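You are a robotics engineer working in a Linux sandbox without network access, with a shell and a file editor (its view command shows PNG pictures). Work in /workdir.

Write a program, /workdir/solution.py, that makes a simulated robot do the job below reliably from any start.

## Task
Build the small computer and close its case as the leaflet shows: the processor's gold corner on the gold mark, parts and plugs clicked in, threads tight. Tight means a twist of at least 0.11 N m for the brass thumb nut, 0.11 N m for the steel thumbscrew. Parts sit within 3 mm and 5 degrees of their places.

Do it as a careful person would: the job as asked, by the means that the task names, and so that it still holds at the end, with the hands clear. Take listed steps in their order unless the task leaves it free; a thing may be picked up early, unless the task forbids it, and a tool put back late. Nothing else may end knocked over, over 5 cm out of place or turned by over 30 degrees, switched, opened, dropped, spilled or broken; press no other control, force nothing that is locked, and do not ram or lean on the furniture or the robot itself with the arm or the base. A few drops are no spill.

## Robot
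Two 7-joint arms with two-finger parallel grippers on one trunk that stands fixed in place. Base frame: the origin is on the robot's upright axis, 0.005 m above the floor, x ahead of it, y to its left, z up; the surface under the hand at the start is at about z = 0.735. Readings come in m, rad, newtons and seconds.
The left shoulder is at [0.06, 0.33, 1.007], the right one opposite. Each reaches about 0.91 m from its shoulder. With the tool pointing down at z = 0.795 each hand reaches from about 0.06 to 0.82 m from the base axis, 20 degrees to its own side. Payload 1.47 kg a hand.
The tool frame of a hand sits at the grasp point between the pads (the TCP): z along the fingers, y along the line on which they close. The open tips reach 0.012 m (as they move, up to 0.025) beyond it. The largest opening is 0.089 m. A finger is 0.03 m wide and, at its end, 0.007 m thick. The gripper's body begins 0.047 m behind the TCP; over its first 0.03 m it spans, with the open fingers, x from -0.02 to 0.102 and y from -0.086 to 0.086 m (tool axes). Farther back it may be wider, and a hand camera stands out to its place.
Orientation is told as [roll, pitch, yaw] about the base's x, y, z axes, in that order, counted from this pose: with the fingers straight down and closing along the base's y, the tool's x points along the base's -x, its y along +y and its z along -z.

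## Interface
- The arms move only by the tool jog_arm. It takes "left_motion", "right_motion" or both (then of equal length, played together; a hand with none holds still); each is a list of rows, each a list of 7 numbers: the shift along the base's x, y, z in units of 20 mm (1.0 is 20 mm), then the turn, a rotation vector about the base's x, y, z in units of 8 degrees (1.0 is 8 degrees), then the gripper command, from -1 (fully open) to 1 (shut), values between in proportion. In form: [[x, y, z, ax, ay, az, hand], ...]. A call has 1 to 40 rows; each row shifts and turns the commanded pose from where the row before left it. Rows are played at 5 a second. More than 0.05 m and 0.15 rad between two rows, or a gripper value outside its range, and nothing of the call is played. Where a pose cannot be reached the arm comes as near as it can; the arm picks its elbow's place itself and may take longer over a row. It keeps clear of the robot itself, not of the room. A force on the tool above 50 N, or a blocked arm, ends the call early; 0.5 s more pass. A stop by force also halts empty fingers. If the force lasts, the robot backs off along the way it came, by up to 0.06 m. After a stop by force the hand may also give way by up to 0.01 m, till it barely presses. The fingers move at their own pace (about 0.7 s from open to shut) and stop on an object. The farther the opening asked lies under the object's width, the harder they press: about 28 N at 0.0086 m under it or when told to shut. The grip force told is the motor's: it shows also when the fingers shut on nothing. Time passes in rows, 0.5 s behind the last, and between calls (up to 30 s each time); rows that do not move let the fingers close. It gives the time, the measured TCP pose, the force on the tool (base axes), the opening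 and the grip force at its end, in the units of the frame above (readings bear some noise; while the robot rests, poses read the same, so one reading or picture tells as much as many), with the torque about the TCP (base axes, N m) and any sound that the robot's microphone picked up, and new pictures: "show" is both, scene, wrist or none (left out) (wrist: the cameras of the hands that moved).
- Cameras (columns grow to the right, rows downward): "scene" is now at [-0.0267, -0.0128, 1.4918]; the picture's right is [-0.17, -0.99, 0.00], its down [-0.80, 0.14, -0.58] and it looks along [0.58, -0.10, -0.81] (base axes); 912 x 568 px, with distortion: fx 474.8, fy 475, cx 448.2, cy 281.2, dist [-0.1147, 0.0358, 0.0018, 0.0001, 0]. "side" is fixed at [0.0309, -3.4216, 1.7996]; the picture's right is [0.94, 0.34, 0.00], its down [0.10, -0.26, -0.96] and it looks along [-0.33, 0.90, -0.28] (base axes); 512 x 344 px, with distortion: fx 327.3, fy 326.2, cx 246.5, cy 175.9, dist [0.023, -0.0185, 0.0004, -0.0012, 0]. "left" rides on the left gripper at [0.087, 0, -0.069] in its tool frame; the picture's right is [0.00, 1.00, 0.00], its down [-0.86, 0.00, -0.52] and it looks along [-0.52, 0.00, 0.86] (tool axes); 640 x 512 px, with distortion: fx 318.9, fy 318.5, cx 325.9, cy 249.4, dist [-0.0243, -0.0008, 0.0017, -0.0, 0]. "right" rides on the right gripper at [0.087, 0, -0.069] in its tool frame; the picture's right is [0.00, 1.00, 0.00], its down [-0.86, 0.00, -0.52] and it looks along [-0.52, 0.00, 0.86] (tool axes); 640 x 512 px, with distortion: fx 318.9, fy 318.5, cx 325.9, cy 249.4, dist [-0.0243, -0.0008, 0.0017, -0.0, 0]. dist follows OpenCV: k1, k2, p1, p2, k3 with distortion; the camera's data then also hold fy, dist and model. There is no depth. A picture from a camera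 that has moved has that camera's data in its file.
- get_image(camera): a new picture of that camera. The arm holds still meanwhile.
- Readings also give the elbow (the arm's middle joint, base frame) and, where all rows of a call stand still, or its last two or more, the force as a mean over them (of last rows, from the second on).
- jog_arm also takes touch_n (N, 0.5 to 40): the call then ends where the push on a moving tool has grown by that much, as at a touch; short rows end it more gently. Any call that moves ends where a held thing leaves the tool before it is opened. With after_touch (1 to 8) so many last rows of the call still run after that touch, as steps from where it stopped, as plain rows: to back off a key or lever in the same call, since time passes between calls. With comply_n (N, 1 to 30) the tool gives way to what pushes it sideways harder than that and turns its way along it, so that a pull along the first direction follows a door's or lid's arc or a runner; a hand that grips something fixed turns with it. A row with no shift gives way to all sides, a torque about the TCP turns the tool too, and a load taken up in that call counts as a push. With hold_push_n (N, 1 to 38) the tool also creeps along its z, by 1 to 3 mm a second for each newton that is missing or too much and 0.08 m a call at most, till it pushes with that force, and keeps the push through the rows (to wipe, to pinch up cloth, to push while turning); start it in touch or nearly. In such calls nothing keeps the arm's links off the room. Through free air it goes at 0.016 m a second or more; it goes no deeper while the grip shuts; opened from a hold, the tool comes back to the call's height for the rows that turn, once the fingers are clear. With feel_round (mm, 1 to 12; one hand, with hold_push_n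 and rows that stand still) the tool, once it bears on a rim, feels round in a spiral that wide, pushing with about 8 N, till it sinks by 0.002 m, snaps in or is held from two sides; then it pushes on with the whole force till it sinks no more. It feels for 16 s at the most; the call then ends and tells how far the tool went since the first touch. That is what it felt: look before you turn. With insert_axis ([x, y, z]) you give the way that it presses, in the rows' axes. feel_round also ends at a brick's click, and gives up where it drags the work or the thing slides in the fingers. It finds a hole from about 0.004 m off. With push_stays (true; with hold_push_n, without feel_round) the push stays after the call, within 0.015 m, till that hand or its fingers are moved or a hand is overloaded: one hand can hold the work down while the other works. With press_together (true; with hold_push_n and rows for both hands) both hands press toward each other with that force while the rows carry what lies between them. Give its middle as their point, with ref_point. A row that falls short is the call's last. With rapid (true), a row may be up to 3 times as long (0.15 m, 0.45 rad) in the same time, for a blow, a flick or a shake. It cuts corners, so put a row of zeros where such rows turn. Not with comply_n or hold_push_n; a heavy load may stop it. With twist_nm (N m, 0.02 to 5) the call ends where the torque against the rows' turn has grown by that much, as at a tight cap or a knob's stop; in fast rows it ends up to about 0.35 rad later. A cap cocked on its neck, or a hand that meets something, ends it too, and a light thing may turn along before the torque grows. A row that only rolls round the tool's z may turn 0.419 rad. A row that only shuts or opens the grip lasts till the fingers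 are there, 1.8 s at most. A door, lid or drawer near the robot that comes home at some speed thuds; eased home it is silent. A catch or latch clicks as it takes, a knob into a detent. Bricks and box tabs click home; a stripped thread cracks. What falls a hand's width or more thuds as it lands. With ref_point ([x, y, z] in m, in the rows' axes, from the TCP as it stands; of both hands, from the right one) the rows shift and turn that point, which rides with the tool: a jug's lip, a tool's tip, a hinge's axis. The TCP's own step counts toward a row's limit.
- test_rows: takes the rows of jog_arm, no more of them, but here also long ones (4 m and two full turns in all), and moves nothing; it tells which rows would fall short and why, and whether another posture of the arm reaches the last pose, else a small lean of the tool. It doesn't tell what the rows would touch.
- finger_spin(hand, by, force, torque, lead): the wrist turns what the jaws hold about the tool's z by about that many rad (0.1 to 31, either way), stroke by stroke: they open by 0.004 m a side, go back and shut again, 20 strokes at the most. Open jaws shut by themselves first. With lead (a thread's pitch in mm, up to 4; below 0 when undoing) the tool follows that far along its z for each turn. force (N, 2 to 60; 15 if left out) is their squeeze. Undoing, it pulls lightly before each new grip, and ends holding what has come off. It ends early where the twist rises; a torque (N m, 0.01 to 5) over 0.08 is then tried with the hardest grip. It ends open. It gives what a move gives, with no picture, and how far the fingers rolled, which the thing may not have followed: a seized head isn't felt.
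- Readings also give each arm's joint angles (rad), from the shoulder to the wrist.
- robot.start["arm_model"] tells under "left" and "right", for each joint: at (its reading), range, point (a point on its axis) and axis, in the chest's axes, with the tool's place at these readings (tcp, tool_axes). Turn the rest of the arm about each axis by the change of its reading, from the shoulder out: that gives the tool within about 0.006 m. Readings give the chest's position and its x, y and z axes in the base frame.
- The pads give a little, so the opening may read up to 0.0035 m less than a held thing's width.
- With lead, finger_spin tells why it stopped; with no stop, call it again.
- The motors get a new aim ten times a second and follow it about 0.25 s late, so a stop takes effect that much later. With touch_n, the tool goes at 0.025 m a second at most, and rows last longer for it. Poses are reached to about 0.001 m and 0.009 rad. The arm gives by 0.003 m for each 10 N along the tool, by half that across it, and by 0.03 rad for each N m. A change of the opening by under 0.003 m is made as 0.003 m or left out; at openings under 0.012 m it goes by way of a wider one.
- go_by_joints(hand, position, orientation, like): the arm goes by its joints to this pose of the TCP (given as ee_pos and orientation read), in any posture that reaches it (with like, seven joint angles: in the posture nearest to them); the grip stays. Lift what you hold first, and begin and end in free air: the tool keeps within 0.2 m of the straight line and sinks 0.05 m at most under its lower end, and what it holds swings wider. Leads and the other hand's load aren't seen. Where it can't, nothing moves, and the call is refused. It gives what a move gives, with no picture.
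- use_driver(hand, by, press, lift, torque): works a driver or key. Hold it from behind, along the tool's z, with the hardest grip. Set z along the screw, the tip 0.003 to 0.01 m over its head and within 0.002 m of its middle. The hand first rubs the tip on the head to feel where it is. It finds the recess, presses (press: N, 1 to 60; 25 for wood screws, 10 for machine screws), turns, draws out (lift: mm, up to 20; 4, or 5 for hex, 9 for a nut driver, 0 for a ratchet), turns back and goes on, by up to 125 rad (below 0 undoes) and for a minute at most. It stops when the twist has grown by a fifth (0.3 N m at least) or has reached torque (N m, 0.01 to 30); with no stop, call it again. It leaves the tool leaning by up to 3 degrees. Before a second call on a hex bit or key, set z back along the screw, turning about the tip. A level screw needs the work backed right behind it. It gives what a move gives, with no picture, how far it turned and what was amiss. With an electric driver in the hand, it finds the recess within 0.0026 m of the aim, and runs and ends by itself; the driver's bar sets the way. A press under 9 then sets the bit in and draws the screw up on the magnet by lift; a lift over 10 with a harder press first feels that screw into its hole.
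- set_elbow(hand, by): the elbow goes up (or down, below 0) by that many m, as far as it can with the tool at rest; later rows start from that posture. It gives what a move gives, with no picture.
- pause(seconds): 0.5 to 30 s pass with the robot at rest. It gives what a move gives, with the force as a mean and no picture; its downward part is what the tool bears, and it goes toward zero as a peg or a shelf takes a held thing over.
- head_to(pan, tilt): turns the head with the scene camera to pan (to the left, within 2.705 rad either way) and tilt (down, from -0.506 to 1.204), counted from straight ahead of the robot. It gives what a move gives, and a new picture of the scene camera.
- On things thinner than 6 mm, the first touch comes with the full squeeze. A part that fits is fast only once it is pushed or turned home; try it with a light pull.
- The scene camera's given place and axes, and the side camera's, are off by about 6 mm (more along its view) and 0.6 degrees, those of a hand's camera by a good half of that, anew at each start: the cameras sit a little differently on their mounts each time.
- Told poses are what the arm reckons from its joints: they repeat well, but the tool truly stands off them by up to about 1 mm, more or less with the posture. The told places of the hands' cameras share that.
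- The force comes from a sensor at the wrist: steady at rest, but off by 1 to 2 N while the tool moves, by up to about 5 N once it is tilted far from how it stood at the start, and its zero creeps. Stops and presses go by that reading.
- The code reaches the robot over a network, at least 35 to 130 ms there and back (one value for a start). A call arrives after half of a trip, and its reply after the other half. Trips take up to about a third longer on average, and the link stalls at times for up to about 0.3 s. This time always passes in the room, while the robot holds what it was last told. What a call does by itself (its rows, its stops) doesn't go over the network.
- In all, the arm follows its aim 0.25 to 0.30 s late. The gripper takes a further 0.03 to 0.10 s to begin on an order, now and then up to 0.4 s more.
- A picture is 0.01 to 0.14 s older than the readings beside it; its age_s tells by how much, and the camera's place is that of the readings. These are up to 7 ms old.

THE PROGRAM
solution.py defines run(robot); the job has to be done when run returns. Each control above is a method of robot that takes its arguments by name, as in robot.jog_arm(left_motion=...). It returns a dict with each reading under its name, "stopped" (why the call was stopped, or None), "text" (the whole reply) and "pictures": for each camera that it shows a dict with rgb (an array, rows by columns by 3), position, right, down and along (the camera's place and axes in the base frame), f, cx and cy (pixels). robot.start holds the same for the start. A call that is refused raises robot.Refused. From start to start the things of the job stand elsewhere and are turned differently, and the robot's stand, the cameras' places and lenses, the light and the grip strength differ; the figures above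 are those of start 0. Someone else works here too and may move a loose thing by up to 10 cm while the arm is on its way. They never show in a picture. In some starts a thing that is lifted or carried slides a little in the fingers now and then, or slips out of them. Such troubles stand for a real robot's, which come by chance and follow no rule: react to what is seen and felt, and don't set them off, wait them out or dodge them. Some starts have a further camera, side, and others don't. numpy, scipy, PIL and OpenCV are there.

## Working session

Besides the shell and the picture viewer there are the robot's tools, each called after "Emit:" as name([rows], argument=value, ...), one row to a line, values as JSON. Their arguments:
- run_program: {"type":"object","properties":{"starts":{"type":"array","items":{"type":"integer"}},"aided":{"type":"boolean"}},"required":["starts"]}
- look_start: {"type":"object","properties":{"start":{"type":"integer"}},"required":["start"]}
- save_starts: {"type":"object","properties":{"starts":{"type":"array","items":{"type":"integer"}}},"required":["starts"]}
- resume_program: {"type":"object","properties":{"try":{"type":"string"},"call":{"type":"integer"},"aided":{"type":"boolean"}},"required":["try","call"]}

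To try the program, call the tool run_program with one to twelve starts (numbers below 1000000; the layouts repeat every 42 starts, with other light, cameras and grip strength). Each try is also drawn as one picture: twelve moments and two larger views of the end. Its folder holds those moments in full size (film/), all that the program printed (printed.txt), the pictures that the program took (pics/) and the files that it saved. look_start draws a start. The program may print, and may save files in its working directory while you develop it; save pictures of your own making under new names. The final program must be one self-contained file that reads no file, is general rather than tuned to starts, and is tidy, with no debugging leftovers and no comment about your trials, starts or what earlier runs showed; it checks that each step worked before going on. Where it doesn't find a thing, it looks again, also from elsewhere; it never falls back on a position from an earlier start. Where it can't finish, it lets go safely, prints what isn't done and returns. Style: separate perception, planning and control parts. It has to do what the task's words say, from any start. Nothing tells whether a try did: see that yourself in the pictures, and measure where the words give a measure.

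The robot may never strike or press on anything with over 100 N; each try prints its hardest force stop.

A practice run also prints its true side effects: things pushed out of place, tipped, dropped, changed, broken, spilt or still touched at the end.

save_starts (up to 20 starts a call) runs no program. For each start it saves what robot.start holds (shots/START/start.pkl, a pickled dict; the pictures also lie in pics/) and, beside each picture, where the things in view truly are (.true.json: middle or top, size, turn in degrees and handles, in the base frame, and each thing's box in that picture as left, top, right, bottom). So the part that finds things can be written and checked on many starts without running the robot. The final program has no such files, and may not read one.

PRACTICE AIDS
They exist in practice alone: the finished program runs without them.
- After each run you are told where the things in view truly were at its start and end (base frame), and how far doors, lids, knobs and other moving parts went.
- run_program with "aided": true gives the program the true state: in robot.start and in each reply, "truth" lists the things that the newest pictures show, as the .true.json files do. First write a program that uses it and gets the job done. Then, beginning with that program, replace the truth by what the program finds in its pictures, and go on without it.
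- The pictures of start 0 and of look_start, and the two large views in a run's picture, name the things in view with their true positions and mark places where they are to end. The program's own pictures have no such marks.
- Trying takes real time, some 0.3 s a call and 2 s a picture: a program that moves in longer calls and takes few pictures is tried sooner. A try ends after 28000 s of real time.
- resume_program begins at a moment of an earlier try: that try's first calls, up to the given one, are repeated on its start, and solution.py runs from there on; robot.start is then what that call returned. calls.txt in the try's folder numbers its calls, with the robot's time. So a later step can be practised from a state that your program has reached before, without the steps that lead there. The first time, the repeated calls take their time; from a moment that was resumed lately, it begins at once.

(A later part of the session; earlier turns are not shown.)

```bash
cd /workdir && cat src/s_skills.py src/t_job.py
```

```text
LEEWAY = 1.8 * MM  # how well the height of a held part is known
TIGHT = 0.16       # N m
LEAST_STROKES, MOST_STROKES = 6, 60
CELL_ROLLS = [20 * DEG] * 22  # the round cell clicks in only one way up


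class Builder:
    """The skills of the two hands. Each one checks its result and raises Failed if that is amiss."""

    def __init__(self, robot):
        readings = dict(robot.start)
        self.hands = [Hand(robot, side, readings) for side in ("left", "right")]
        self.scene = Scene(parts_in_order())
        self.planner = Planner(self.scene, self.hands)
        self.search_distances = itertools.cycle((0.38, 0.3, 0.5))

    def look(self, hand):
        return hand.look(self.planner.partner(hand))

    def look_at_case(self, *hands):
        """A view by each hand, with the arms' errors taken out by the look of the case."""
        views = [self.look(hand) for hand in hands]
        for hand, view, change in zip(hands, views, self.scene.anchor(views)):
            hand.correct(change)
            view.correct(change)
        return views

    def rise(self, hand):
        """Lifts a hand until it is clear of everything."""
        clear = self.planner.way_up(hand)
        if gap(clear, hand.aim)[0] > 0:
            hand.glide(clear, rest=0)

    def go(self, hand, *poses):
        """Brings a hand to the first pose from above, in a posture that suits the later ones too."""
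        self.rise(hand)
        route, partner = self.planner.route(hand, poses), self.planner.partner(hand)
        if route is None and not partner.part and not self.is_parked(partner):
            self.park(partner)
            route = self.planner.route(hand, poses)
        if route is None:
            self.planner.failures.append((hand, poses[0]))
            raise Failed(f"the {hand.side} arm has no free way")
        hand.swing(*route)
        if gap(hand.aim, poses[0])[0] > 0.003:
            hand.glide(poses[0])

    def carry(self, hand, goal, then):
        """Takes the held part to a goal, from where the tool will go on through other poses."""
        way = self.planner.carrying(hand.part, hand.part.T, goal)
        if not way:
            return self.go(hand, goal @ hand.grip.T, *then)
        self.park(self.planner.partner(hand))
        hand.glide(*(T @ hand.grip.T for T in way), pace=0.08, **({} if hand.part.meeting is None else {"touch_n": 7}))

    def is_parked(self, hand):
        return gap(hand.T, self.planner.parking(hand))[0] < 0.03

    def park(self, hand):
        if not self.is_parked(hand):
            self.rise(hand)
            hand.swing(*self.planner.route(hand, [self.planner.parking(hand)]) or ())

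    def view_from(self, hand, target, sights):
        """A view from the first of some sights that the hand gets to, in a list that is empty if it gets to none."""
        self.rise(hand)
        route = self.planner.route_to_see(hand, target, sights)
        hand.swing(*route)
        return [self.look(hand)] if route else []

    def view_from_above(self, hand, target, distance):
        sights = [(bearing(180, tilt), distance + further, [bearing(side)])
                  for further in (0, 0.06) for tilt in (0, 15, 30) for side in (0, -50, 50)]
        return self.view_from(hand, target, sights)

    def view_bench(self, hand, distance=0.45):
        """Views of the hand's half of the bench."""
        self.park(self.planner.partner(hand))
        self.rise(hand)
        hand.set_opening(0)
        inner, outer = (0.1, 0.4) if hand.side == "left" else (-0.16, -0.42)
        return [view for x, y in ((-0.17, outer), (0.14, outer), (0.19, inner), (-0.17, inner))
                for view in self.view_from_above(hand, apply(self.scene.case.T, (x, y, 0)), distance)]

    def view_case(self, hand):
        """Views of the case from all sides."""
        yaw, side, views = yaw_of(self.scene.case.T) / DEG, 1 if hand.side == "left" else -1, []
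        for azimuth, tilt, toward in ((180, 30, 60), (90, 30, 0), (0, 15, 0), (-90, 15, -90), (150, 30, -135)):
            sights = [(bearing(yaw + side * azimuth, tilt * share), distance, [bearing(yaw + side * toward * share)])
                      for share in (1, 0.6) for distance in (0.27, 0.31, 0.35, 0.39)]
            views += self.view_from(hand, apply(self.scene.case.T, (0, 0.02, 0.02)), sights)
        return views

    def survey(self):
        """Finds the case, calibrates both cameras on it and finds everything else."""
        left, scene = self.hands[0], self.scene
        self.park(self.hands[1])
        left.set_opening(0)
        if not any(scene.find_case(self.view_from_above(left, np.array((x, y, BENCH_HEIGHT)), 0.45))
                   for x, y in ((0.52, 0.05), (0.6, -0.05), (0.42, 0), (0.55, 0.15))):
            raise Failed("the case was not found")
        bench_views, case_views = [], []
        for hand in self.hands:
            bench_views += self.view_bench(hand)
            case_views += self.view_case(hand)
        if not scene.calibrate(case_views + bench_views):
            raise Failed("the cameras could not be calibrated")
        views = bench_views + case_views
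        if not scene.find_fixtures(views):
            views += [view for hand in self.hands for view in self.view_bench(hand, 0.55)]
            if not scene.find_fixtures(views):
                raise Failed("the hood or a holder was not found")
        for part in sorted(scene.parts, key=lambda part: -np.prod(part.bounds.half)):
            if part.T is None:
                scene.find_loose(part, views)

    def view_round(self, part, distance):
        """Views from above on either side of the place of a part, by the nearer hand."""
        point, distance = np.r_[apply(part.T, part.middle)[:2], self.scene.level], distance + part.size
        hand = self.hands[int(point[1] < 0)]
        self.park(self.planner.partner(hand))
        self.rise(hand)
        hand.set_opening(0)
        return [view for y in (-0.2, 0.2) for view in self.view_from_above(hand, point + distance * np.array((-0.1, y, 0)), distance)]

    def search(self, part):
        """Looks for a part that is not where it was thought to be: round that place, then all over the bench."""
        part.home, part.origin = part.home or part.origin, None
        scene, holder, views = self.scene, self.scene.holder_of(part), []
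        if part.T is not None:
            views = self.view_round(part, 0.33)
            if part is scene.hood or holder not in (None, scene.case):
                if scene.find_near(holder or part, [(holder or part).T], 90, views) and scene.follow_resting(part, views):
                    part.astray = False
                    return
            if scene.find_loose(part, views) > SURE_MERIT:
                return
        distance = next(self.search_distances)
        views += [view for hand in self.hands for view in self.view_bench(hand, distance)]
        merit = scene.find_loose(part, views)
        if LEAST_MERIT < merit < SURE_MERIT:
            merit = scene.find_loose(part, views + self.view_round(part, 0.24))
        part.astray = merit < LEAST_MERIT
        if part.astray:
            raise Failed(f"the {part.name} was not found")

    def grasp(self, stance, part):
        """Goes in along the fingers, shuts them and checks that they hold the part."""
        hand, T = stance.hand, stance.tool(part.T)
        hand.glide(stance.tool(part.T, 0.035), rest=0)
        if hand.touch((T - hand.aim)[:3, 3], 6, 0.02) and gap(hand.T, T)[0] > 0.003:
            hand.glide(stance.tool(part.T, APPROACH))
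            self.planner.failures.append((hand, T))
            raise Failed("the fingers met something")
        hand.set_opening(0)
        if not max(-0.004, MM - stance.grip.width) < hand.width - stance.grip.width < 0.002:
            hand.set_opening(stance.opening)
            hand.glide(stance.tool(part.T, APPROACH))
            self.planner.failures.append((hand, T))
            raise Failed("the fingers missed it")
        centred = twist_between(T, hand.T) * (1, 0, 1, 0, 1, 0)
        hand.part, hand.grip = part, Grip(twisted(stance.grip.T, centred), stance.grip.width)
        part.origin, part.home = part.home, None

    def pick(self, part, plan):
        """Picks a part up after a close look, in the stance that `plan` gives; tells that stance."""
        for _ in range(4):
            if part.T is None or part.astray:
                self.search(part)
            stance, planned = plan(), part.T
            if stance is None:
                part.astray = True
                raise Failed(f"the fingers have no room to take the {part.name}")
            hand, T = stance.hand, stance.tool(part.T)
            log("  pick", hand.side, [*part.grips, *part.spare_grips, stance.grip].index(stance.grip), "cost %.2f width %.1f open %.1f" % (stance.cost, stance.grip.width * 1e3, stance.opening * 1e3), pp(T))  #DEV
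            self.rise(hand)
            hand.set_opening(stance.opening)
            self.go(hand, backward(T, APPROACH), T, *stance.later)
            part.astray = not self.scene.follow_resting(part, [self.look(hand)])
            if not part.astray and np.all(np.less(gap(planned, part.T), (0.004, 0.15))):
                self.grasp(stance, part)
                hand.glide(shift(z=0.01 if stance.later else 0.03) @ hand.aim, pace=0.05)
                return stance
        raise Failed(f"it could not be told where the {part.name} lies")

    def lay_down(self, hand):
        """Lowers the held part until it touches, and lets it go."""
        hand.touch(-Z * 0.03, 2.5, 0.008)
        hand.let_go(min(hand.grip.width + 0.014, WIDEST))
        hand.glide(backward(hand.aim, APPROACH), pace=0.05)

    def set_aside(self, hand):
        """Lays the held part down in a free place on the bench."""
        self.rise(hand)
        part, T = hand.part, self.planner.free_place(hand)
        if T is None:
            raise Failed(f"there is no free place for the {part.name}")
        log("  set aside", pp(T))  #DEV
        self.go(hand, shift(z=0.015) @ T, T)
        self.lay_down(hand)
        part.astray, part.origin = True, None

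    def make_room(self, part):
        """Takes the hood away if it stands too close to a part, and the screws if they would lie too close to the closed case."""
        scene, planner, hood = self.scene, self.planner, self.scene.hood
        for other in scene.parts[-2:] if part is hood else [part]:
            if other.T is None or other.astray:
                self.search(other)
            if part is hood:
                cost = planner.picking_cost(other, scene.case.T @ hood.seat)
                if cost > CRAMPED_COST and cost > planner.picking_cost(other, hood.T) + 1:
                    self.set_aside(self.pick(other, lambda: planner.picking(other, dict.fromkeys(planner.costs_to_seat(other), 0))).hand)
            elif not hood.seated and hood.placed.distance(part.T[:3, 3]) < 0.12:
                if planner.picking_cost(part, hood.T) > max(CRAMPED_COST - 1, planner.picking_cost(part, shift(y=-1) @ hood.T) + 1):
                    stance = self.pick(hood, planner.hood_removal)
                    self.park(planner.partner(stance.hand))
                    stance.hand.glide(*stance.later, pace=0.08)
                    self.lay_down(stance.hand)

    def see_held(self, hand, views):
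        """Finds how the part sits in the fingers; the cell mirrors its surroundings and cannot be told there."""
        if hand.part.shape is not CELL and not self.scene.follow(hand.part, views, (1, 0.4, 1), (0.5, 2, 0.5), hand.T @ shift(z=0.015)):
            raise Failed("it is not in the fingers")
        hand.grip = Grip(inverse(hand.part.T) @ hand.T, hand.grip.width)

    def hand_over(self, giver, costs):
        """Passes the held part to the other hand, or sets it aside if that cannot take it."""
        part, taker = giver.part, self.planner.partner(giver)
        self.see_held(giver, [self.look(giver)])
        takings = sorted(self.planner.takings(part, giver, giver.grip, costs), key=lambda taking: taking.cost)[:6]
        meetings = [(*self.planner.meeting(giver, taking), taking) for taking in takings]
        meeting, cost, taking = min(meetings, key=lambda option: option[1] + option[2].cost, default=(None, np.inf, None))
        if not np.isfinite(cost):
            return self.set_aside(giver)
        log("  hand over", (*part.grips, *part.spare_grips).index(taking.grip), "cost %.2f + %.2f" % (taking.cost, cost), pp(meeting @ giver.grip.T), pp(taking.tool(meeting)))  #DEV
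        self.carry(giver, meeting, [meeting @ giver.grip.backed(APPROACH)])
        self.rise(taker)
        taker.set_opening(taking.opening)
        later = self.planner.carrying(part, part.T, self.scene.case.T @ part.seat)
        self.go(taker, taking.tool(part.T, 0.035) @ shift(z=-0.075), *map(taking.tool, [part.T, *later]))
        taker.glide(taking.tool(part.T, 0.035))
        if part.shape is not CELL and not self.scene.follow(part, [self.look(taker)], 1.2, 1.5):
            raise Failed("it was not seen between the hands")
        self.grasp(taking, part)
        giver.let_go(min(giver.grip.width + GIVING_SLACK, WIDEST))
        giver.jog([backward(giver.aim, 2 * APPROACH)])

    def line_up(self, hand, place):
        """Brings the held part close over its place in the case, as both cameras see it."""
        part, watcher = hand.part, self.planner.partner(hand)
        self.rise(watcher)
        watcher.set_opening(0)
        watcher.swing(*self.planner.route_to_watch(hand))
        for _ in range(3):
            self.see_held(hand, self.look_at_case(hand, watcher))
            error = twist_between(self.scene.case.T @ place, part.T)
            log("  over seat", tw(self.scene.case.T @ place, part.T))  #DEV
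            if np.hypot(*error[:2]) < 0.003 and np.linalg.norm(error[3:5]) < 3 * DEG:
                break
            hand.glide(shift(z=part.depth + HOVER) @ self.scene.case.T @ place @ hand.grip.T)
        hand.glide(shift(z=part.depth + 0.002) @ self.scene.case.T @ place @ hand.grip.T, pace=0.02, rest=2)

    def lower(self, hand, seat, zero):
        """Lowers the held part until it rests in its seat. Where it sticks it is wiggled ever wider; past the rim it is also pushed."""
        part, home = hand.part, seat @ hand.grip.T
        rim, floor = home[2, 3] + part.depth - LEEWAY, home[2, 3] + part.rest + LEEWAY
        lowest, free = np.inf, True
        for radius in np.array((0, 0.6, 1.2, 1.8, 2.6)) * MM:
            if radius:
                hand.wiggle(shift(z=(hand.T - home)[2, 3]) @ home, radius)
                free, lowest = hand.T[2, 3] < lowest - 0.8 * MM, min(lowest, hand.T[2, 3])
                log("  wiggled %.1f" % (radius * 1e3), tw(seat, part.T), hand._reading("moment"))  #DEV
                hand.ease()
            if free and lowest > floor:
                hand.touch(Z * ((home - hand.T)[2, 3] - 0.003), 3, 0.006 + part.depth / 20)
                lowest = min(lowest, hand.T[2, 3])
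                log("  down?", tw(seat, part.T))  #DEV
            if part.clicks and lowest < rim + MM * bool(radius):
                lowest = min(lowest, self.press(hand, zero, home[2, 3] - 0.002, 22))
            if hand.clicked or lowest < (floor if radius else min(rim, floor)) and radius >= MM * (part.meeting is not None):
                return
        hand.glide(shift(z=part.depth + HOVER) @ home, pace=0.03)
        raise Failed(f"the {part.name} did not go into its seat")

    def press(self, hand, zero, floor, most):
        """Presses down, harder step by step, until there is a click or the tool has sunk to a height; tells how low it got."""
        force = 7
        while force <= most and not hand.clicked and hand.T[2, 3] > floor:
            before = hand.T[2, 3]
            hand.bear_down(force, zero)
            log("    pressed", force, hand.force - zero, hand._reading("moment"), "sank %.1f" % ((before - hand.T[2, 3]) * 1e3), "over floor %.1f" % ((hand.T[2, 3] - floor) * 1e3), hand.clicked)  #DEV
            force += 5 * (hand.T[2, 3] > before - 1.2 * MM)
        lowest = hand.T[2, 3]
        hand.ease()
        return lowest

    def roll(self, hand, seat, angle):
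        """Turns the cell by an angle in its holder."""
        middle = seat @ shift(*hand.part.middle)
        upright = min((seat @ grip.T for grip in hand.part.grips[2:]), key=lambda T: gap(T, hand.T)[1])
        back, forth = (middle @ turn(X * side * angle / 2) @ inverse(middle) @ upright for side in (-1, 1))
        hand.set_opening(0.012)
        hand.glide(back, rest=0)
        if not hand.clicked:
            hand.set_opening(0)
            hand.glide(shift(z=0.004) @ back, shift(z=0.004) @ forth)

    def click_in(self, hand, seat, zero):
        """Presses the held part home. If it does not click, it must rest squarely in its seat, or it is lifted out again."""
        part = hand.part
        for angle in [0] + CELL_ROLLS * (part.shape is CELL):
            if hand.clicked:
                return
            if angle:
                self.roll(hand, seat, angle)
            self.press(hand, zero, hand.T[2, 3] - 0.006, part.most)
        if not hand.clicked:
            part.T = resting = shift(z=part.rest) @ seat
            self.see_held(hand, [self.look(each) for each in self.hands])
            if np.any(np.greater(gap(resting, part.T), (0.0025, 3.5 * DEG))):
                hand.glide(shift(z=part.depth + HOVER) @ hand.aim, pace=0.03)
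                raise Failed(f"the {part.name} stuck aslant in its seat")

    def withdraw(self, hand, part):
        """Lifts the opened fingers off a part. A plug's lead may hang on them, so they first slide out from under it."""
        if part.meeting is None:
            return hand.glide(shift(z=0.04) @ hand.aim, pace=0.05)
        low = hand.aim
        for x, y in ((-20, 0), (-35, 0), (-35, -6), (10, 0), (-45, 0)):
            hand.jog([shift(*self.scene.case.T[:3, :3] @ (x, y, 3) * MM) @ low], touch_n=7)
            if not hand.touch(Z * 0.06, 4, 0.025):
                return
            hand.jog([shift(z=low[2, 3] - hand.aim[2, 3]) @ hand.aim], touch_n=7)
        raise Stuck("the lead is caught on the fingers")

    def press_home(self, part):
        """Clicks in a part that rests in its seat, with the finger tips on its top; tells whether it clicked."""
        stance = self.planner.pressing(part)
        if stance is None:
            return False
        hand, T = stance.hand, stance.tool(self.scene.case.T @ part.seat)
        self.rise(hand)
        hand.set_opening(stance.grip.width)
        self.go(hand, shift(z=0.012) @ T, T)
        zero, hand.clicked = hand.force, False
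        hand.touch(-Z * 0.015, 3, 0.01)
        log("  top at", tw(T, hand.T))  #DEV
        if (hand.T - T)[2, 3] < part.rest + 2 * LEEWAY:
            self.press(hand, zero, hand.T[2, 3] - 0.007, part.most)
        hand.glide(shift(z=0.03) @ hand.aim, pace=0.05)
        return hand.clicked

    def screw_down(self, hand, seat):
        """Starts the thread, then turns stroke by stroke with a new grip on its axis; tells whether it ran down and ended tight."""
        part, start, angles = hand.part, hand.part.T, np.linspace(0, STROKE, 15)
        self.park(self.planner.partner(hand))
        hand.jog([hand.loaded(start @ turn(-Z * angle) @ hand.grip.T, 3 * Z) for angle in angles])
        hand.ease()
        log("  started", tw(seat, part.T))  #DEV
        axes = [facing(seat[:3, 2], side * hand.T[:3, 0], seat[:3, 3]) for side in (1, -1)]
        axis, grip = min(itertools.product(axes, part.grips), key=lambda pair: gap(pair[0] @ pair[1].T, hand.T)[1] + 0.01 * pair[1].cost)
        arc, stops = [axis @ turn(Z * angle) @ grip.T for angle in angles], []
        log("  centre by", tw(hand.T, arc[0]))  #DEV
        while len(stops) < MOST_STROKES and stops[-2:] != [True, True]:
            hand.set_opening(grip.width + 0.008)
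            hand.glide(*(T for T in arc if gap(T, arc[-1])[1] < gap(hand.T, arc[-1])[1]), rest=0)
            hand.set_opening(0)
            m0 = hand._reading("moment")  #DEV
            stops.append(hand.jog(arc[-2::-1], rest=0, twist_nm=TIGHT)["short"])
            log("  stroke", len(stops), stops[-1], "turned %.2f" % gap(hand.T, arc[-1])[1], "F", hand.force, "M", m0, hand._reading("moment") - m0)  #DEV
        hand.let_go(grip.width + 0.008)
        return LEAST_STROKES < len(stops) < MOST_STROKES

    def put_in(self, stance):
        """Sets the held part into its seat, fastens it there and checks that."""
        hand, part, scene = stance.hand, stance.hand.part, self.scene
        place = part.seat @ stance.twin
        log("  seat", "cost %.2f open %.1f" % (stance.cost, stance.opening * 1e3), pp(scene.case.T @ place @ hand.grip.T))  #DEV
        self.carry(hand, shift(z=part.depth + HOVER) @ scene.case.T @ place, [stance.tool(scene.case.T @ part.seat), *stance.later])
        self.line_up(hand, place)
        seat, zero, hand.clicked = scene.case.T @ place, hand.force, False
        self.lower(hand, seat, zero)
        if part.pitch:
            part.seated = self.screw_down(hand, seat)
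        else:
            if part.clicks:
                self.click_in(hand, seat, zero)
            log("  FELT", part.name, pp(inverse(scene.case.T @ part.seat) @ part.T @ inverse(stance.twin)))  #DEV
            hand.let_go(stance.opening)
        self.withdraw(hand, part)
        views = self.look_at_case(*(each for each in self.hands if not self.is_parked(each)))
        part.T = scene.case.T @ place
        seen = scene.follow(part, views, 1, 1)
        log("  RESULT", part.name, pp(inverse(scene.case.T @ part.seat) @ part.T @ inverse(stance.twin)))  #DEV
        self.park(self.planner.partner(hand))
        if part.clicks:
            part.seated = hand.clicked or self.press_home(part)
        elif not part.pitch:
            part.seated = seen and np.all(np.less(gap(scene.case.T @ place, part.T), (0.0022, 3 * DEG)))
        if not part.seated:
            raise Failed(f"the {part.name} is not fast in its seat")
        part.home, part.T = ("case", place), scene.case.T @ place

    def install(self, part):
        """Takes a part, from where it lies or from the hand that has it, to its seat."""
        for hand in self.hands:
            if hand.part not in (None, part):
                self.set_aside(hand)
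        if not any(hand.part for hand in self.hands):
            self.make_room(part)
        costs = self.planner.costs_to_seat(part)
        for _ in range(5):
            hand = next((hand for hand in self.hands if hand.part), None) or self.pick(part, lambda: self.planner.picking(part, costs)).hand
            stance = self.planner.seating(part, hand, hand.grip)
            if stance:
                return self.put_in(stance)
            self.hand_over(hand, costs)
        raise Failed(f"no grip was found that can seat the {part.name}")

    def stand_clear(self):
        """Lays down whatever is still held and takes both hands away."""
        for hand in self.hands:
            if hand.part:
                self.set_aside(hand)
        for hand in self.hands:
            self.park(hand)
ATTEMPTS = 6


def persist(skill, *arguments):
    """Tries a skill until it works; if it never does, the last failure stands."""
    for attempts_left in reversed(range(ATTEMPTS)):
        try:
            return skill(*arguments)
        except Failed:
            log("FAILED", traceback.format_exc(0).strip())  #DEV
            if not attempts_left:
                raise


def run(robot):
    builder = Builder(robot)
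    try:
        try:
            persist(builder.survey)
            for part in builder.scene.parts:
                persist(builder.install, part)
        except Failed as failure:
            print(f"Gave up, as {failure}.")
        persist(builder.stand_clear)
    except (Failed, Stuck) as failure:
        print(f"The hands stay where they are, as {failure}.")
    missing = [part.name for part in builder.scene.parts if not part.seated]
    print(f"Not done: {', '.join(missing)}." if missing else "The computer is built and its case is closed.")
```

```bash
cd /workdir && cat src/r_hand.py src/m_paths.py src/f_scene.py
```

```text
# ======================================================================================
# Control: the hands, and the skills built from their moves
# ======================================================================================

TOOL_DOWN = pose(np.diag([-1.0, 1.0, -1.0]))


class Failed(Exception):
    """A step did not work out."""


class Stuck(Exception):
    """A hand cannot get free, so the arms must not move any more."""


class Hand:
    """One arm with its gripper and camera. Both hands share the robot's latest readings."""

    def __init__(self, robot, side, readings):
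        self.robot, self.side, self.readings = robot, side, readings
        chest = pose(Rotation.from_matrix(np.array(readings["chest axes"]).T).as_matrix(), readings["chest position"])
        self.kinematics = Kinematics(robot.start["arm_model"][side], chest)
        self.mount, self.error = np.eye(4), np.eye(4)
        self.aim, self.opening = self.T, self.width
        self.part = self.grip = None
        self.clicked = False

    def _reading(self, name):
        return np.array(self.readings[f"{self.side}_{name}"], float)

    @property
    def T(self):
        told = pose(Rotation.from_euler("xyz", self._reading("orientation")).as_matrix(), self._reading("ee_pos"))
        return self.error @ told @ TOOL_DOWN

    @property
    def joints(self):
        return self._reading("joint angles")

    @property
    def force(self):
        return self._reading("force")

    @property
    def width(self):
        return float(np.clip(self._reading("width"), 0, WIDEST))

    @property
    def load(self):
        """The box round the held part, in the tool's frame."""
        return self.part.bounds.at(inverse(self.grip.T)) if self.part else None

    @property
    def placed(self):
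        return gripper_shape(self.width + bool(self.part) * MM).at(self.T)

    def correct(self, change):
        """Takes in by how much the tool truly stands off its reading; that holds until the arm swings elsewhere."""
        self.error, self.aim = rigid(change @ self.error), rigid(change @ self.aim)
        if self.part:
            self.part.T = self.T @ inverse(self.grip.T)

    def _call(self, control, aim=None, **arguments):
        """Runs a control. The robot goes on from `aim`, or from where the tool is if the call ended early."""
        try:
            reply = getattr(self.robot, control)(**arguments)
        except self.robot.Refused as refusal:
            log("REFUSED", self.side, control, self.joints, {k: np.array(v) for k, v in arguments.items()}, self.readings["left_joint angles"], self.readings["right_joint angles"])  #DEV
            raise Failed(f"the robot refused a move: {refusal}") from refusal
        self.readings.update(reply)
        reply["short"] = bool(reply["stopped"]) or any("out of reach" in name for name in reply)
        self.aim = self.T if aim is None or reply["short"] else aim
        if self.part:
            self.part.T = self.T @ inverse(self.grip.T)
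        heard = str(reply.get("heard"))
        self.clicked = heard.rfind("snap") > heard.rfind("pop") or self.clicked and "pop" not in heard
        log_call(self, control, aim, arguments, reply)  #DEV
        if self.part and self.width < max(0.5 * MM, self.grip.width - 6 * MM):
            self.part.astray, self.part = True, None
            raise Failed("it slipped out of the fingers")
        return reply

    def jog(self, targets, pace=0.2, rest=1, **options):
        """Moves straight through the poses at a pace in m/s, then rests for some rows."""
        grip, rows, before = float(np.clip(1 - self.opening / (WIDEST / 2), -1, 1)), [], self.aim
        for T in targets:
            step = step_between(before, T)
            count = int(np.ceil(max(np.linalg.norm(step[:3]) / (0.2 * pace), np.linalg.norm(step[3:]) / 0.12, 1e-6)))
            rows += [[*(step / count / np.repeat((0.02, 8 * DEG), 3)).tolist(), grip]] * count
            before = T
        rows += [[0.0] * 6 + [grip]] * rest
        for first in range(0, len(rows), 40):
            reply = self._call("jog_arm", before, **{f"{self.side}_motion": rows[first:first + 40]}, **options)
            if reply["short"]:
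                break
        return reply

    def glide(self, *targets, **options):
        """Moves straight through free air."""
        if self.jog(targets, **options)["short"]:
            raise Failed(f"the {self.side} hand was stopped on its way")

    def swing(self, *route):
        """Goes through postures by the joints; where the robot finds no way for that, the tool is led along the same path."""
        for joints in route:
            self.correct(inverse(self.error))
            path = self.kinematics.forward(np.linspace(self.joints, joints, 13))[0]
            orientation = Rotation.from_matrix((path[-1] @ TOOL_DOWN)[:3, :3]).as_euler("xyz")
            try:
                reply = self._call("go_by_joints", path[-1], hand=self.side, position=path[-1, :3, 3].tolist(),
                                   orientation=orientation.tolist(), like=joints.tolist())
            except Failed:
                reply = self.jog(path[1:], pace=0.1)
            if reply["short"]:
                raise Failed(f"the {self.side} arm was stopped on its way")

    def touch(self, step, force, pace):
        """Goes on by a step, up to a touch; tells whether there was one."""
        return self.jog([shift(*step) @ self.aim], pace, touch_n=force)["short"]

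    def loaded(self, T, force):
        """The aim at which the springy arm stands at a pose with that much more force on the tool."""
        return stepped(T, -self.kinematics.give(self.joints) @ force)

    def wiggle(self, T, radius):
        """Circles round a pose, out to a radius and back, while pressing down lightly."""
        ways = [min(1, 3 * share, 3 - 3 * share) * bearing(1080 * share) for share in np.linspace(0, 1, 25)]
        self.jog([self.loaded(shift(*radius * way) @ T, 3.5 * Z - 1.5 * way) for way in ways], rest=2)

    def bear_down(self, force, zero):
        """Presses straight down with about that force."""
        self.jog([self.loaded(self.aim, force * Z + zero - self.force)], pace=0.02, rest=2)

    def ease(self):
        """Takes all force off without moving."""
        self.jog([self.T], pace=0.04, rest=2)

    def spin(self, angle, **options):
        reply = self._call("finger_spin", hand=self.side, by=angle, **options)
        self.opening = self.width
        return reply

    def set_opening(self, opening):
        if abs(opening - self.opening) > MM:
            self.opening = opening
            self.jog([])

    def let_go(self, opening):
        self.part = None
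        self.set_opening(opening)

    def look(self, partner):
        picture = self.robot.get_image(camera=self.side)["pictures"][self.side]
        view = View(picture, self.mount, Shape.join([self.placed, partner.placed]))
        view.told = self.error @ view.told
        save_view(view, self)  #DEV
        return view
HAND_BALLS = np.array([(0, side * y, z, r) for side in (-1, 1)
                       for y, z, r in ((0.015, 0.005, 0.025), (0.04, -0.005, 0.025), (0.06, -0.055, 0.03))]
                      + [(0, 0, -0.09, 0.055), (0.094, 0, -0.082, 0.025)])
FOLLOW_LIMIT = 1.0


class Reach:
    """Postures and joint paths of one arm that keep off the obstacles and off the other arm's balls."""

    def __init__(self, kinematics, obstacles, other_balls=None, load=None):
        self.kinematics, self.obstacles, self.other_balls = kinematics, obstacles, other_balls
        self.hand_balls = HAND_BALLS if load is None else np.vstack([HAND_BALLS, np.c_[load.corners(), np.full(8, 0.005)]])

    def balls(self, joints):
        """Places (postures by balls) and radii of the balls of the arm, then of the hand and its load."""
        tools, places = self.kinematics.forward(joints)
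        return (np.concatenate([places, apply(tools, self.hand_balls[:, :3])], 1),
                np.r_[self.kinematics.ball_radii, self.hand_balls[:, 3]])

    def room(self, joints, with_hand=True):
        """The clearance of each ball in each posture; without the hand, that counts against the other arm only."""
        places, radii = self.balls(joints)
        count = len(radii) if with_hand else len(self.kinematics.ball_radii)
        room = np.ones(places.shape[:2])
        room[:, :count] = self.obstacles.distance(places[:, :count])
        if self.other_balls is not None:
            others, other_radii = self.other_balls
            apart = cdist(places.reshape(-1, 3), others.reshape(-1, 3)) - np.tile(other_radii, len(others))
            room = np.minimum(room, apart.min(1).reshape(room.shape))
        return room - radii

    def hand_room(self, T):
        """The clearance of the hand and its load at a tool pose, or at each of an array of them."""
        return (self.obstacles.distance(apply(T, self.hand_balls[:, :3])) - self.hand_balls[:, 3]).min(-1)

    def above(self, T):
        """The tool pose, raised until the hand and its load are clear of the obstacles."""
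        poses = np.array([shift(z=height) @ T for height in np.arange(0, 0.25, 0.01)])
        room = self.hand_room(poses)
        return poses[np.argmax(room > min(0.02, room.max() - 0.003))]

    def strain(self, joints):
        """How awkward each posture is."""
        swivel = self.kinematics.swivel(self.kinematics.forward(joints)[1])
        return (0.5 * swivel ** 2 + 0.06 * joints[:, 2] ** 2 + 0.04 * joints[:, 4] ** 2
                + 32 * np.maximum(0, 0.25 - self.kinematics.margin(joints)) ** 2
                + 3 * np.maximum(0, 0.8 - joints[:, 3]) + 2 * np.maximum(0, 0.35 - np.abs(joints[:, 5])))

    def posture(self, poses, near=None, pull=0.05):
        """The best posture at the first pose from which the tool can go straight through the others, and its cost."""
        costs, later = 0, None
        for T in reversed(poses):
            joints = self.kinematics.postures(T)
            if not len(joints):
                return None, np.inf
            own = self.strain(joints)
            keep = np.argsort(own)[:70]
            joints, room = joints[keep], self.room(joints[keep], with_hand=False).min(1)
            own = np.where(room > 0.005, own[keep] / len(poses) + 1500 * np.maximum(0, 0.045 - room) ** 2, np.inf)
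            if later is not None:
                change = np.abs(joints[:, None] - later).max(2)
                own += (costs + np.where(change < FOLLOW_LIMIT, change ** 2, np.inf)).min(1)
            costs, later = own, joints
        if near is not None:
            costs = costs + pull * np.abs(later - near).max(1)
        return later[costs.argmin()], costs.min()

    def passable(self, start, end):
        """Whether the straight way between two postures is free."""
        room = self.room(np.linspace(start, end, 4 + int(np.abs(end - start).max() / 0.08)))
        return np.all(room > np.minimum(0.025, room[[0, -1]].min(0) - 0.004))

    def legs(self, start, end):
        """The straight way between two postures, cut into legs that are as direct as the robot demands."""
        tips, middle = self.kinematics.forward(np.linspace(start, end, 15))[0][:, :3, 3], (start + end) / 2
        if (tips[:, 2].min() > tips[[0, -1], 2].min() - 0.04
                and np.linalg.norm(tips - np.linspace(tips[0], tips[-1], 15), axis=1).max() < 0.17):
            return [end]
        return self.legs(start, middle) + self.legs(middle, end)

    def stopovers(self, start, end):
        """Postures near the way between two others, with the tool raised or drawn in."""
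        for arm_share, roll_share in ((0, 0), (1, 1), (0.5, 0.5), (0, 1), (1, 0), (0.5, 0), (0.5, 1)):
            joints = start + (end - start) * np.r_[[arm_share] * 6, roll_share]
            T = self.kinematics.forward(joints)[0][0]
            inward = unit((0.4, self.kinematics.shoulder[1] * 0.7, T[2, 3]) - T[:3, 3])
            for offset in (0 * Z, 0.07 * Z, 0.16 * Z, -0.1 * T[:3, 2], 0.04 * Z + 0.14 * inward, 0.22 * Z + 0.12 * inward):
                options = self.kinematics.postures(shift(*offset) @ T)
                if len(options):
                    options = options[np.argsort(np.sum((options - joints) ** 2, 1))[:30]]
                    yield options[np.minimum(self.room(options).min(1), 0.04).argmax()]

    def route(self, start, end):
        """Postures to pass through on the way from one to another, or None."""
        if self.passable(start, end):
            return self.legs(start, end)
        nodes = np.array([start, end, *(joints for joints in self.stopovers(start, end) if self.room(joints).min() > 0.015)])
        times = 0.9 + cdist(nodes, nodes)
        for _ in range(250):
            length, before = dijkstra(times, indices=0, return_predecessors=True)
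            if not np.isfinite(length[1]):
                break
            path = [1]
            while path[0]:
                path.insert(0, before[path[0]])
            blocked = next((leg for leg in zip(path, path[1:]) if not self.passable(*nodes[list(leg)])), None)
            if blocked is None:
                return [joints for leg in zip(path, path[1:]) for joints in self.legs(*nodes[list(leg)])]
            times[blocked] = np.inf
        return None


def tool_to_see(target, direction, distance, toward):
    """The tool pose that puts the camera at a distance from the target, on the `toward` side of the fingers."""
    sight = facing(-direction, toward, target + direction * distance)
    return sight @ turn(Z * np.pi / 2) @ turn(X * -8 * DEG) @ inverse(CAMERA_ON_TOOL)
BENCH_HEIGHT = 0.738
BENCH_BY_CASE = shift_mm(-242, 645)
LEAST_MERIT, SURE_MERIT = 0.25, 0.42


class Scene:
    """Where the things are, as far as the pictures have shown."""

    def __init__(self, parts):
        self.case, self.bench, self.leaflet, self.tray = (Thing(*named) for named in (
            ("case", CASE), ("bench", BENCH), ("leaflet", LEAFLET), ("tray", TRAY)))
        self.card_rack, self.disk_rack = Thing("card holder", CARD_RACK), Thing("disk holder", DISK_RACK)
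        self.parts, self.hood = parts, next(part for part in parts if part.shape is HOOD)
        self.things = [self.case, self.bench, self.leaflet, self.tray, self.card_rack, self.disk_rack, *parts]

    @property
    def level(self):
        return self.case.T[2, 3]

    def scenery(self, *without):
        return Shape.join([FLOOR] + [thing.placed for thing in self.things if thing.T is not None and thing not in without])

    def held_by(self, thing):
        return [part for part in self.parts if part.home and part.home[0] == thing.name]

    def holder_of(self, part):
        return next((thing for thing in self.things if part in self.held_by(thing)), None)

    def laden(self, thing):
        """The shape of a thing with the parts that it holds, and the scenery round them."""
        held = self.held_by(thing)
        return Shape.join([thing.shape, *(part.shape.at(part.home[1]) for part in held)]), self.scenery(thing, *held)

    def move(self, thing, T):
        """Gives a thing a new pose, or none; the parts that it holds go with it."""
        thing.T = T
        for part in self.held_by(thing):
            part.T = None if T is None else T @ part.home[1]

    def obstacles(self, *without):
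        """Coarse boxes for the arms to keep off; until the case is found, room for any layout."""
        if self.case.T is None:
            walls = [WALLS[:1].at(flat_pose(x, 0.5, 0.7, yaw * DEG)) for x, yaw in ((0.1, 16), (0.65, -16))]
            return Shape.join([TRUNK, *walls, Shape.of(box((150, 2000), 3000, (0, 900), GREY), box((720, 2000), 3000, (0, 1010), GREY))])
        boxes = [TRUNK, WALLS.at(self.bench.T), CASE_BULK.at(self.case.T)]
        if self.hood.T is None or self.disk_rack.T is None:
            boxes.append(BENCH.at(self.bench.T @ shift(z=0.16)))
        return Shape.join(boxes + [thing.placed[thing.shape.hard] if thing.shape.hard.sum() < 5 else thing.bounds.at(thing.T)
                                   for thing in self.things[1:] if thing.T is not None and thing not in without
                                   and (thing.T[2, 3] < self.level + 0.06 or thing is self.hood)])

    def finger_obstacles(self, part):
        """All that the fingers must keep off when they handle a part; they may graze the bench."""
        return Shape.join([self.scenery(part, self.bench), Shape.join([BENCH, WALLS]).at(self.bench.T @ shift_mm(z=-1))])

    def find_case(self, views):
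        """Finds the case roughly; the bench and the leaflet get a first place beside it."""
        ground = Shape.of(box(9000, 9000, (700, 725), BENCH_BLUE))
        T = sweep(CASE, shift(0.57, 0, BENCH_HEIGHT), 0.22, 30, views, ground)[1]
        fit = fit_shape(CASE, T, freedom(T, (7, 7, 9), (0.3, 0.3, 2)), clearest_views(views, CASE.at(T), ground, 1), ground, 5, 2)
        log("find_case", round(fit.support, 2), fit.count, pp(fit.T))  #DEV
        if fit.support > 0.4 and fit.count > 500:
            self.case.T = flat_pose(*fit.T[:3, 3], yaw_of(fit.T))
            self.bench.T, self.leaflet.T = self.case.T @ BENCH_BY_CASE, self.case.T @ shift(0.18, 0.33)
        return self.case.T is not None

    def calibrate(self, views):
        """Fits the case in each view, then solves for its pose and for the errors of the cameras' mounts."""
        mounts = list({id(view.mount): view.mount for view in views}.values())
        ground = FLOOR.at(shift(z=self.level))
        ground.colour = BENCH.colour
        for shifts, turns, tries in (((7, 7, 8), (0.3, 0.3, 2), 2), (1.5, 0.2, 1)):
            fits = [fit_shape(CASE, self.case.T, freedom(self.case.T, shifts, turns), [view], ground, 5, tries) for view in views]
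            usable = [(view, fit) for view, fit in zip(views, fits) if fit.count > 300 and fit.support > 0.4]
            arm_error = np.diag(np.repeat((0.35 * MM, 0.04 * DEG), 3) ** 2)
            weights = [np.linalg.cholesky(np.linalg.inv(9 * fit.covariance + arm_error)).T for _, fit in usable]

            def residuals(unknown):
                case, errors = twisted(self.case.T, unknown[:6]), unknown[6:].reshape(-1, 6)
                mount_of = {id(mount): twisted(np.eye(4), error) for mount, error in zip(mounts, errors)}
                apart = [weight @ twist_between(case, view.told @ mount_of[id(view.mount)] @ inverse(view.T) @ fit.T)
                         for (view, fit), weight in zip(usable, weights)]
                return np.concatenate([*apart, case[2, :2] / (0.03 * DEG), (errors / np.repeat((8 * MM, 0.5 * DEG), 3)).ravel()])

            solution = least_squares(residuals, np.zeros(6 + 6 * len(mounts)), loss="soft_l1", x_scale=MM)
            log("calibrate", len(usable), np.array([f.support for f in fits]), [f.count for f in fits], "rms", np.sqrt(np.mean(solution.fun ** 2)).round(2), solution.x * 1e3)  #DEV
            self.case.T = twisted(self.case.T, solution.x[:6])
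            for mount, error in zip(mounts, solution.x[6:].reshape(-1, 6)):
                mount[:] = twisted(np.eye(4), error)
        return all(sum(view.mount is mount for view, _ in usable) >= 4 for mount in mounts)

    def fit(self, thing, guess, free, views, tries=1):
        shape, scenery = self.laden(thing)
        views = clearest_views(views, shape.at(guess), scenery)
        fit = fit_shape(shape, guess, free, views, scenery, min(1.6 + 35 * thing.size, 6), tries)
        fit.colour = colour_agreement(shape.at(fit.T), views, scenery)
        return fit

    def anchor(self, views):
        """For each view, the correction that puts the case in its place: the arm's error. Follows the case if it has slid."""
        def fit_each():
            shape = Shape.join([CASE, HOOD.at(self.hood.home[1])]) if self.hood.seated else CASE
            scenery = self.scenery(self.case, self.hood.seated and self.hood)
            fits = [fit_shape(shape, self.case.T, freedom(self.case.T, 1.3, 0.18), [view], scenery, 5) for view in views]
            log("    anchor", *("%.2f %d %s" % (fit.support, fit.count, tw(self.case.T, fit.T)) for fit in fits))  #DEV
            return fits, max(fits, key=lambda fit: fit.count)

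        fits, widest = fit_each()
        if widest.count > 150 and widest.support < 0.4:
            found = self.search(self.case, [self.case.T], 0.11, 30, views)
            if found.support > widest.support + 0.08:
                self.move(self.case, flat_pose(*found.T[:2, 3], self.level, yaw_of(found.T)))
                fits, widest = fit_each()
        good = [fit.count > 80 and fit.support > 0.3 for fit in fits]
        drift = sum(twist_between(self.case.T, fit.T) * usable for fit, usable in zip(fits, good)) / 4
        self.move(self.case, twisted(self.case.T, drift * (1, 1, 0, 0, 0, 1)))
        return [self.case.T @ inverse(fit.T) if usable else np.eye(4) for fit, usable in zip(fits, good)]

    def follow(self, thing, views, shifts, turns, frame=None, further=4):
        """Fits a thing near where it is thought to be, or further off if it is not there; tells whether it was seen."""
        frame = shift(*apply(thing.T, thing.middle)) if frame is None else frame
        free = freedom(thing.T, shifts, turns, frame)
        near, far = self.fit(thing, thing.T, free, views), self.fit(thing, thing.T, (free.T * further).T, views, 3)
        fit = max(near, far, key=lambda fit: fit.support * np.sqrt(max(near.count, far.count))
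                  - 0.17 * np.linalg.norm(twist_between(thing.T, fit.T) @ np.linalg.pinv(free)))
        log("    follow", thing.name, "near %.2f far %.2f c %.2f n %d" % (near.support, far.support, fit.colour, fit.count), "moved", tw(frame, fit.T @ inverse(thing.T) @ frame))  #DEV
        note_fit(self, thing, fit, views)  #DEV
        seen = (fit.support - 0.18) * np.sqrt(fit.count) > 1.2 and (fit.colour > 0.1 or fit.support > 0.45)
        if seen:
            self.move(thing, fit.T)
        return seen

    def follow_resting(self, part, views):
        """Fits a part that rests on something, after the holder that it stands in; tells whether it was seen."""
        holder = self.holder_of(part)
        return ((holder in (None, self.case) or self.follow(holder, views, (1, 1, 0), (0, 0, 0.4)))
                and self.follow(part, views, (1.5, 1.5, 0.3), (0.1, 0.1, 0.05 / part.size), further=(4, 4, 1, 1, 1, 4)))

    def settle(self, part, views):
        """Lets a loose part tilt or rise off the bench, if that fits the views clearly better."""
        frame = shift(*apply(part.T, part.middle))
        level, free = (self.fit(part, part.T, freedom(part.T, *play, frame), views, 3)
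                       for play in (((2, 2, 0.1), (0, 0, 3)), (2, (4, 4, 3))))
        log("    settle", part.name, "%.2f %.2f" % (level.support, free.support), tw(part.T, level.T), tw(part.T, free.T))  #DEV
        part.T = free.T if free.support > level.support + 0.08 else level.T
        if part.shape is FAN:
            scenery = self.scenery(part)
            log("    fan", np.array([sum(fan_likeness(part.T @ way, view, scenery) for view in views) for way in FAN_TURNS]))  #DEV
            part.T = max((part.T @ way for way in FAN_TURNS), key=lambda T: sum(fan_likeness(T, view, scenery) for view in views))

    def search(self, thing, guesses, reach, leeway, views):
        """The best fit of a thing that rests near one of the guesses."""
        shape, scenery = self.laden(thing)
        found = sorted((sweep(shape, T, reach, leeway, views, scenery) for T in guesses), key=lambda hit: -hit[0])
        log("  swept", [((apply(T, thing.middle)[:2] * 1e3).astype(int).tolist(), round(s, 2)) for s, T in found[:4]])  #DEV
        fits, play = [Fit(None)], 1.2 + 8 * thing.size
        for score, T in found[:3]:
            if score > 0.6 * found[0][0]:
                free = freedom(T, (play, play, 0.1), (0, 0, 1.5 + 0.1 / thing.size), shift(*apply(T, thing.middle)))
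                fits += [self.fit(thing, T @ way, free, views) for way in turns(1 + (thing is self.hood))]
        fits.sort(key=lambda fit: -fit.merit)
        log("search", thing.name, *("(%.2f s%.2f c%.2f n%d %s)" % (f.merit, f.support, f.colour, f.count, (apply(f.T, thing.middle)[:2] * 1e3).round()) for f in fits[:3] if f.T is not None))  #DEV
        return fits[0]

    def find_near(self, thing, guesses, leeway, views):
        """Finds a large thing within some 14 cm of a guess, by a finer search if need be; tells whether it was found."""
        fit = self.search(thing, guesses, 0.14, leeway, views)
        if fit.support < 0.35:
            tiles = [shift(x, y) @ T for T in guesses for x, y in itertools.product((-0.085, 0, 0.085), repeat=2)]
            fit = max(fit, self.search(thing, tiles, 0.045, leeway, views), key=lambda fit: fit.support)
        if fit.support > 0.22:
            self.move(thing, fit.T)
        return fit.support > 0.22

    def find_fixtures(self, views):
        """Finds the bench, the leaflet, the hood and the holders, with the parts that stand in them."""
        self.move(self.case, self.case.T)
        self.bench.T, self.leaflet.T = self.case.T @ BENCH_BY_CASE, None
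        self.bench.T = fit_shape(BENCH, self.bench.T, freedom(self.bench.T, (8, 8, 0), (0, 0, 0.3), self.case.T), views,
                                 Shape.join([self.scenery(self.bench), TRUNK]), 12).T
        return all([self.find_near(thing, [self.case.T @ shift(x, y) for x in xs], leeway, views) for thing, xs, y, leeway in (
            (self.hood, (-0.08, 0.04, 0.16), -0.43, 90), (self.leaflet, (0.22,), 0.33, 15), (self.tray, (-0.17,), 0.11, 15),
            (self.disk_rack, (-0.1,), 0.42, 60), (self.card_rack, (0.08,), 0.37, 45))])

    def find_loose(self, part, views):
        """Finds a part that lies on the bench, on any of its faces; tells the merit of the best fit."""
        rests = [shift(*-apply(rest, part.middle)[:2]) @ rest for rest in part.rests()]
        lying, hiding = part.shape.at(rests[0]), Shape.join([TRUNK, self.scenery(part, self.bench)[1:]])
        grid = apply(self.bench.T, np.dstack(np.broadcast_arrays(*np.ogrid[0:0.6:0.003, -1.24:-0.01:0.003], lying.centre[:, 2].max())))
        spots, best = colour_spots(part.shape, np.median(part.bounds.half), grid, views, hiding, 10 if part.pitch else 6), Fit(None)
        for count, rest in enumerate(rests):
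            if count < 2 or best.merit < SURE_MERIT:
                fit = self.search(part, [shift(x, y, self.level) @ rest for x, y, _ in spots], 0.8 * min(part.size, 0.025), 180, views)
                best = fit if fit.merit > best.merit else best
        if best.merit > LEAST_MERIT:
            part.T, part.home, part.astray = best.T, None, best.merit < SURE_MERIT
            self.settle(part, views)
        return best.merit
```

```bash
cd /workdir && cat dev/fake.py dev/t_dry.py dev/devlog.py; ls known
```

```text
class Fake:
    """kinematic stand-in"""
    class Refused(Exception): pass
    def __init__(s,i):
        s.start=pickle.load(open(f'/workdir/shots/{i}/start.pkl' if i<12 else f'/workdir/known/{i}_start.pkl','rb')); s.d=dict(s.start,stopped=None); s.d.pop('arm_model'); s.H={k:Hand(s,k,s.d) for k in('left','right')}
    def go_by_joints(s,hand,position,orientation,like): s.d.update({hand+'_ee_pos':position,hand+'_orientation':orientation,hand+'_joint angles':like}); s.d['time']+=2.5; s.d['stopped']=None; return dict(s.d)
    def jog_arm(s,**k):
        for side,h in s.H.items():
            T=h.T
            for r in k.get(side+'_motion',[]):
                T=pose((turn(np.array(r[3:6])*8*DEG)@T)[:3,:3],T[:3,3]+np.array(r[:3])*.02); s.d[side+'_width']=max((1-r[6])*WIDEST/2,s.w.get(side,0)); s.d['time']+=.2
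            if side+'_motion' in k:
                Q=h.kinematics.postures(T); q=Q[np.abs(Q-h.joints).max(1).argmin()]
                s.go_by_joints(side,T[:3,3],Rotation.from_matrix((T@TOOL_DOWN)[:3,:3]).as_euler('xyz'),q); s.d['time']-=2
        s.last=str(k.keys()); return dict(s.d,stopped='twist' if 'twist_nm' in k else None)
    last=''; w={}
    def finger_spin(s,**k): return dict(s.d,stopped='torque asked')
    def get_image(s,camera): return s.d
def dry(i,run,only=()):
    global save_view
    save_view=lambda *a:None
    R=Fake(i); B=Builder(R); S=B.scene; F=pickle.load(open(f'/workdir/known/{i}.pkl','rb'))[1]
    def fc(v): S.case.T=F[0]; S.bench.T=F[1]; S.leaflet.T=F[0]@shift(.18,.33); return True
    def ff(v):
        log('views',len(v))
        for t,T in zip(S.things,F): t.T=T
        return True
    S.find_case=fc; S.calibrate=lambda v:True; S.find_fixtures=ff; S.find_loose=lambda p,v:setattr(p,'astray',False) or 1; S.follow=lambda *a,**k:True; S.anchor=lambda v:[np.eye(4)]*len(v)
    g=B.grasp
    def grasp(st,p,*a): R.w[st.hand.side]=st.grip.width; return g(st,p,*a)
    B.grasp=grasp; S.settle=lambda *a:None; sd=B.screw_down; B.screw_down=lambda *a:sd(*a) or True; ph=B.press_home; B.press_home=lambda p:ph(p) or B.planner.pressing(p) is not None
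    def pr(h,*a): h.clicked=True; return 0
    B.press=pr
    B.survey()
    for p in S.parts:
        t=time.time(); log('PART',p.name)
        try:
            if not only or any(o in p.name for o in only): B.install(p)
        except Exception as e: log('FAILED',p.name,e if isinstance(e,Failed) else traceback.format_exc())
        for h in B.hands: h.part=None
        p.T=S.case.T@p.seat; p.seated=True; p.home=('case',p.seat); log('  cpu %.1f'%(time.time()-t))
    log('calls',NCALL[0],'time',R.d['time']); return B
def state(i,upto=None):
    """builder with the scene of start i, parts before `upto` seated, hands parked"""
    global save_view
    save_view=lambda *a:None
    R=Fake(i); B=Builder(R); S=B.scene
    for t,T in zip(S.things,pickle.load(open(f'/workdir/known/{i}.pkl','rb'))[1]): t.T=T
    for h in B.hands: h.swing(B.planner.parked[h])
    for p in S.parts:
        if upto is None or upto in p.name: return B,S,B.planner,p
        p.T=S.case.T@p.seat; p.seated=True; p.home=('case',p.seat)
exec(open('/workdir/dev/lab.py').read()); exec(open('/workdir/dev/fake.py').read())
RUNS={int(r.split('start')[1].split('/')[0]):r.split('/')[1] for r in sorted(glob.glob('runs/*/found.pkl'))}
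for i in [int(a) for a in sys.argv[1:] if a.isdigit()]: print('== start',i); dry(i,None,[a for a in sys.argv[1:] if not a.isdigit()])
import pickle, time, traceback, os
cv2.setNumThreads(1)
LOG=open('log.txt','w')
np.set_printoptions(precision=2,suppress=True,linewidth=200,legacy='1.25')
def log(*a): print(*a,file=LOG,flush=True)
NCALL=[0]; TAG=['survey']
PLAIN=('time','stopped','text','pictures','short','truth','chest position','chest axes','head pan, tilt')
def pp(T): return np.r_[T[:3,3]*1e3,Rotation.from_matrix(T[:3,:3]).as_euler('xyz',degrees=True)].round(1)
def tw(A,B): return (twist_between(A,B)*np.repeat((1e3,1/DEG),3)).round(2)
def log_call(hand,control,aim,arguments,reply):
    NCALL[0]+=1
    extra={k:v for k,v in reply.items() if k not in PLAIN and not k.startswith(('left_','right_','stopped','stops so')) and 'joints allow' not in k}
    opts={k:v for k,v in arguments.items() if k not in('hand','position','orientation','like','insert_axis') and 'motion' not in k}
    log('      #%d t=%.1f'%(NCALL[0],reply['time']),hand.side[0].upper(),control[:3],opts or '','p',(hand.T[:3,3]*1e3).round(1),'err',None if aim is None else ((hand.T-aim)[:3,3]*1e3).round(1),'F',hand.force.round(1),'w %.1f'%(hand.width*1e3),(reply['stopped'] or '').replace('the force on the tool changed by as much as was asked','TOUCH').split('; the commanded')[0],extra or '')
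def save_view(v,hand):
    NCALL[0]+=1; v.n=NCALL[0]
    pickle.dump(dict(rgb=v.rgb,told=v.told,K=v.K,dist=v.dist,tool=hand.T,width=hand.width,side=hand.side,q=hand.joints,tag=TAG[0],blinds=[getattr(v.blinds,n) for n in Shape.FIELDS]),open('v_%03d_%s_%s.pkl'%(NCALL[0],hand.side,TAG[0]),'wb'))
def note_fit(scene,part,fit,views):
    if views: pickle.dump(dict(part=part.name,guess=part.T,T=fit.T,views=[(v.n,v.T) for v in views],things=[t.T for t in scene.things]),open('f_%03d_%s%s.pkl'%(NCALL[0],TAG[0],'' if isinstance(part,Part) else '_holder'),'wb'))
0.pkl
0_start.pkl
1.pkl
10.pkl
11.pkl
12.pkl
12_start.pkl
13.pkl
13_start.pkl
14.pkl
14_start.pkl
15.pkl
15_start.pkl
16.pkl
16_start.pkl
17.pkl
17_start.pkl
18.pkl
18_start.pkl
19.pkl
19_start.pkl
1_start.pkl
2.pkl
20.pkl
20_start.pkl
21.pkl
21_start.pkl
3.pkl
4.pkl
5.pkl
5_start.pkl
6.pkl
6_start.pkl
7.pkl
8.pkl
8_start.pkl
9.pkl
```

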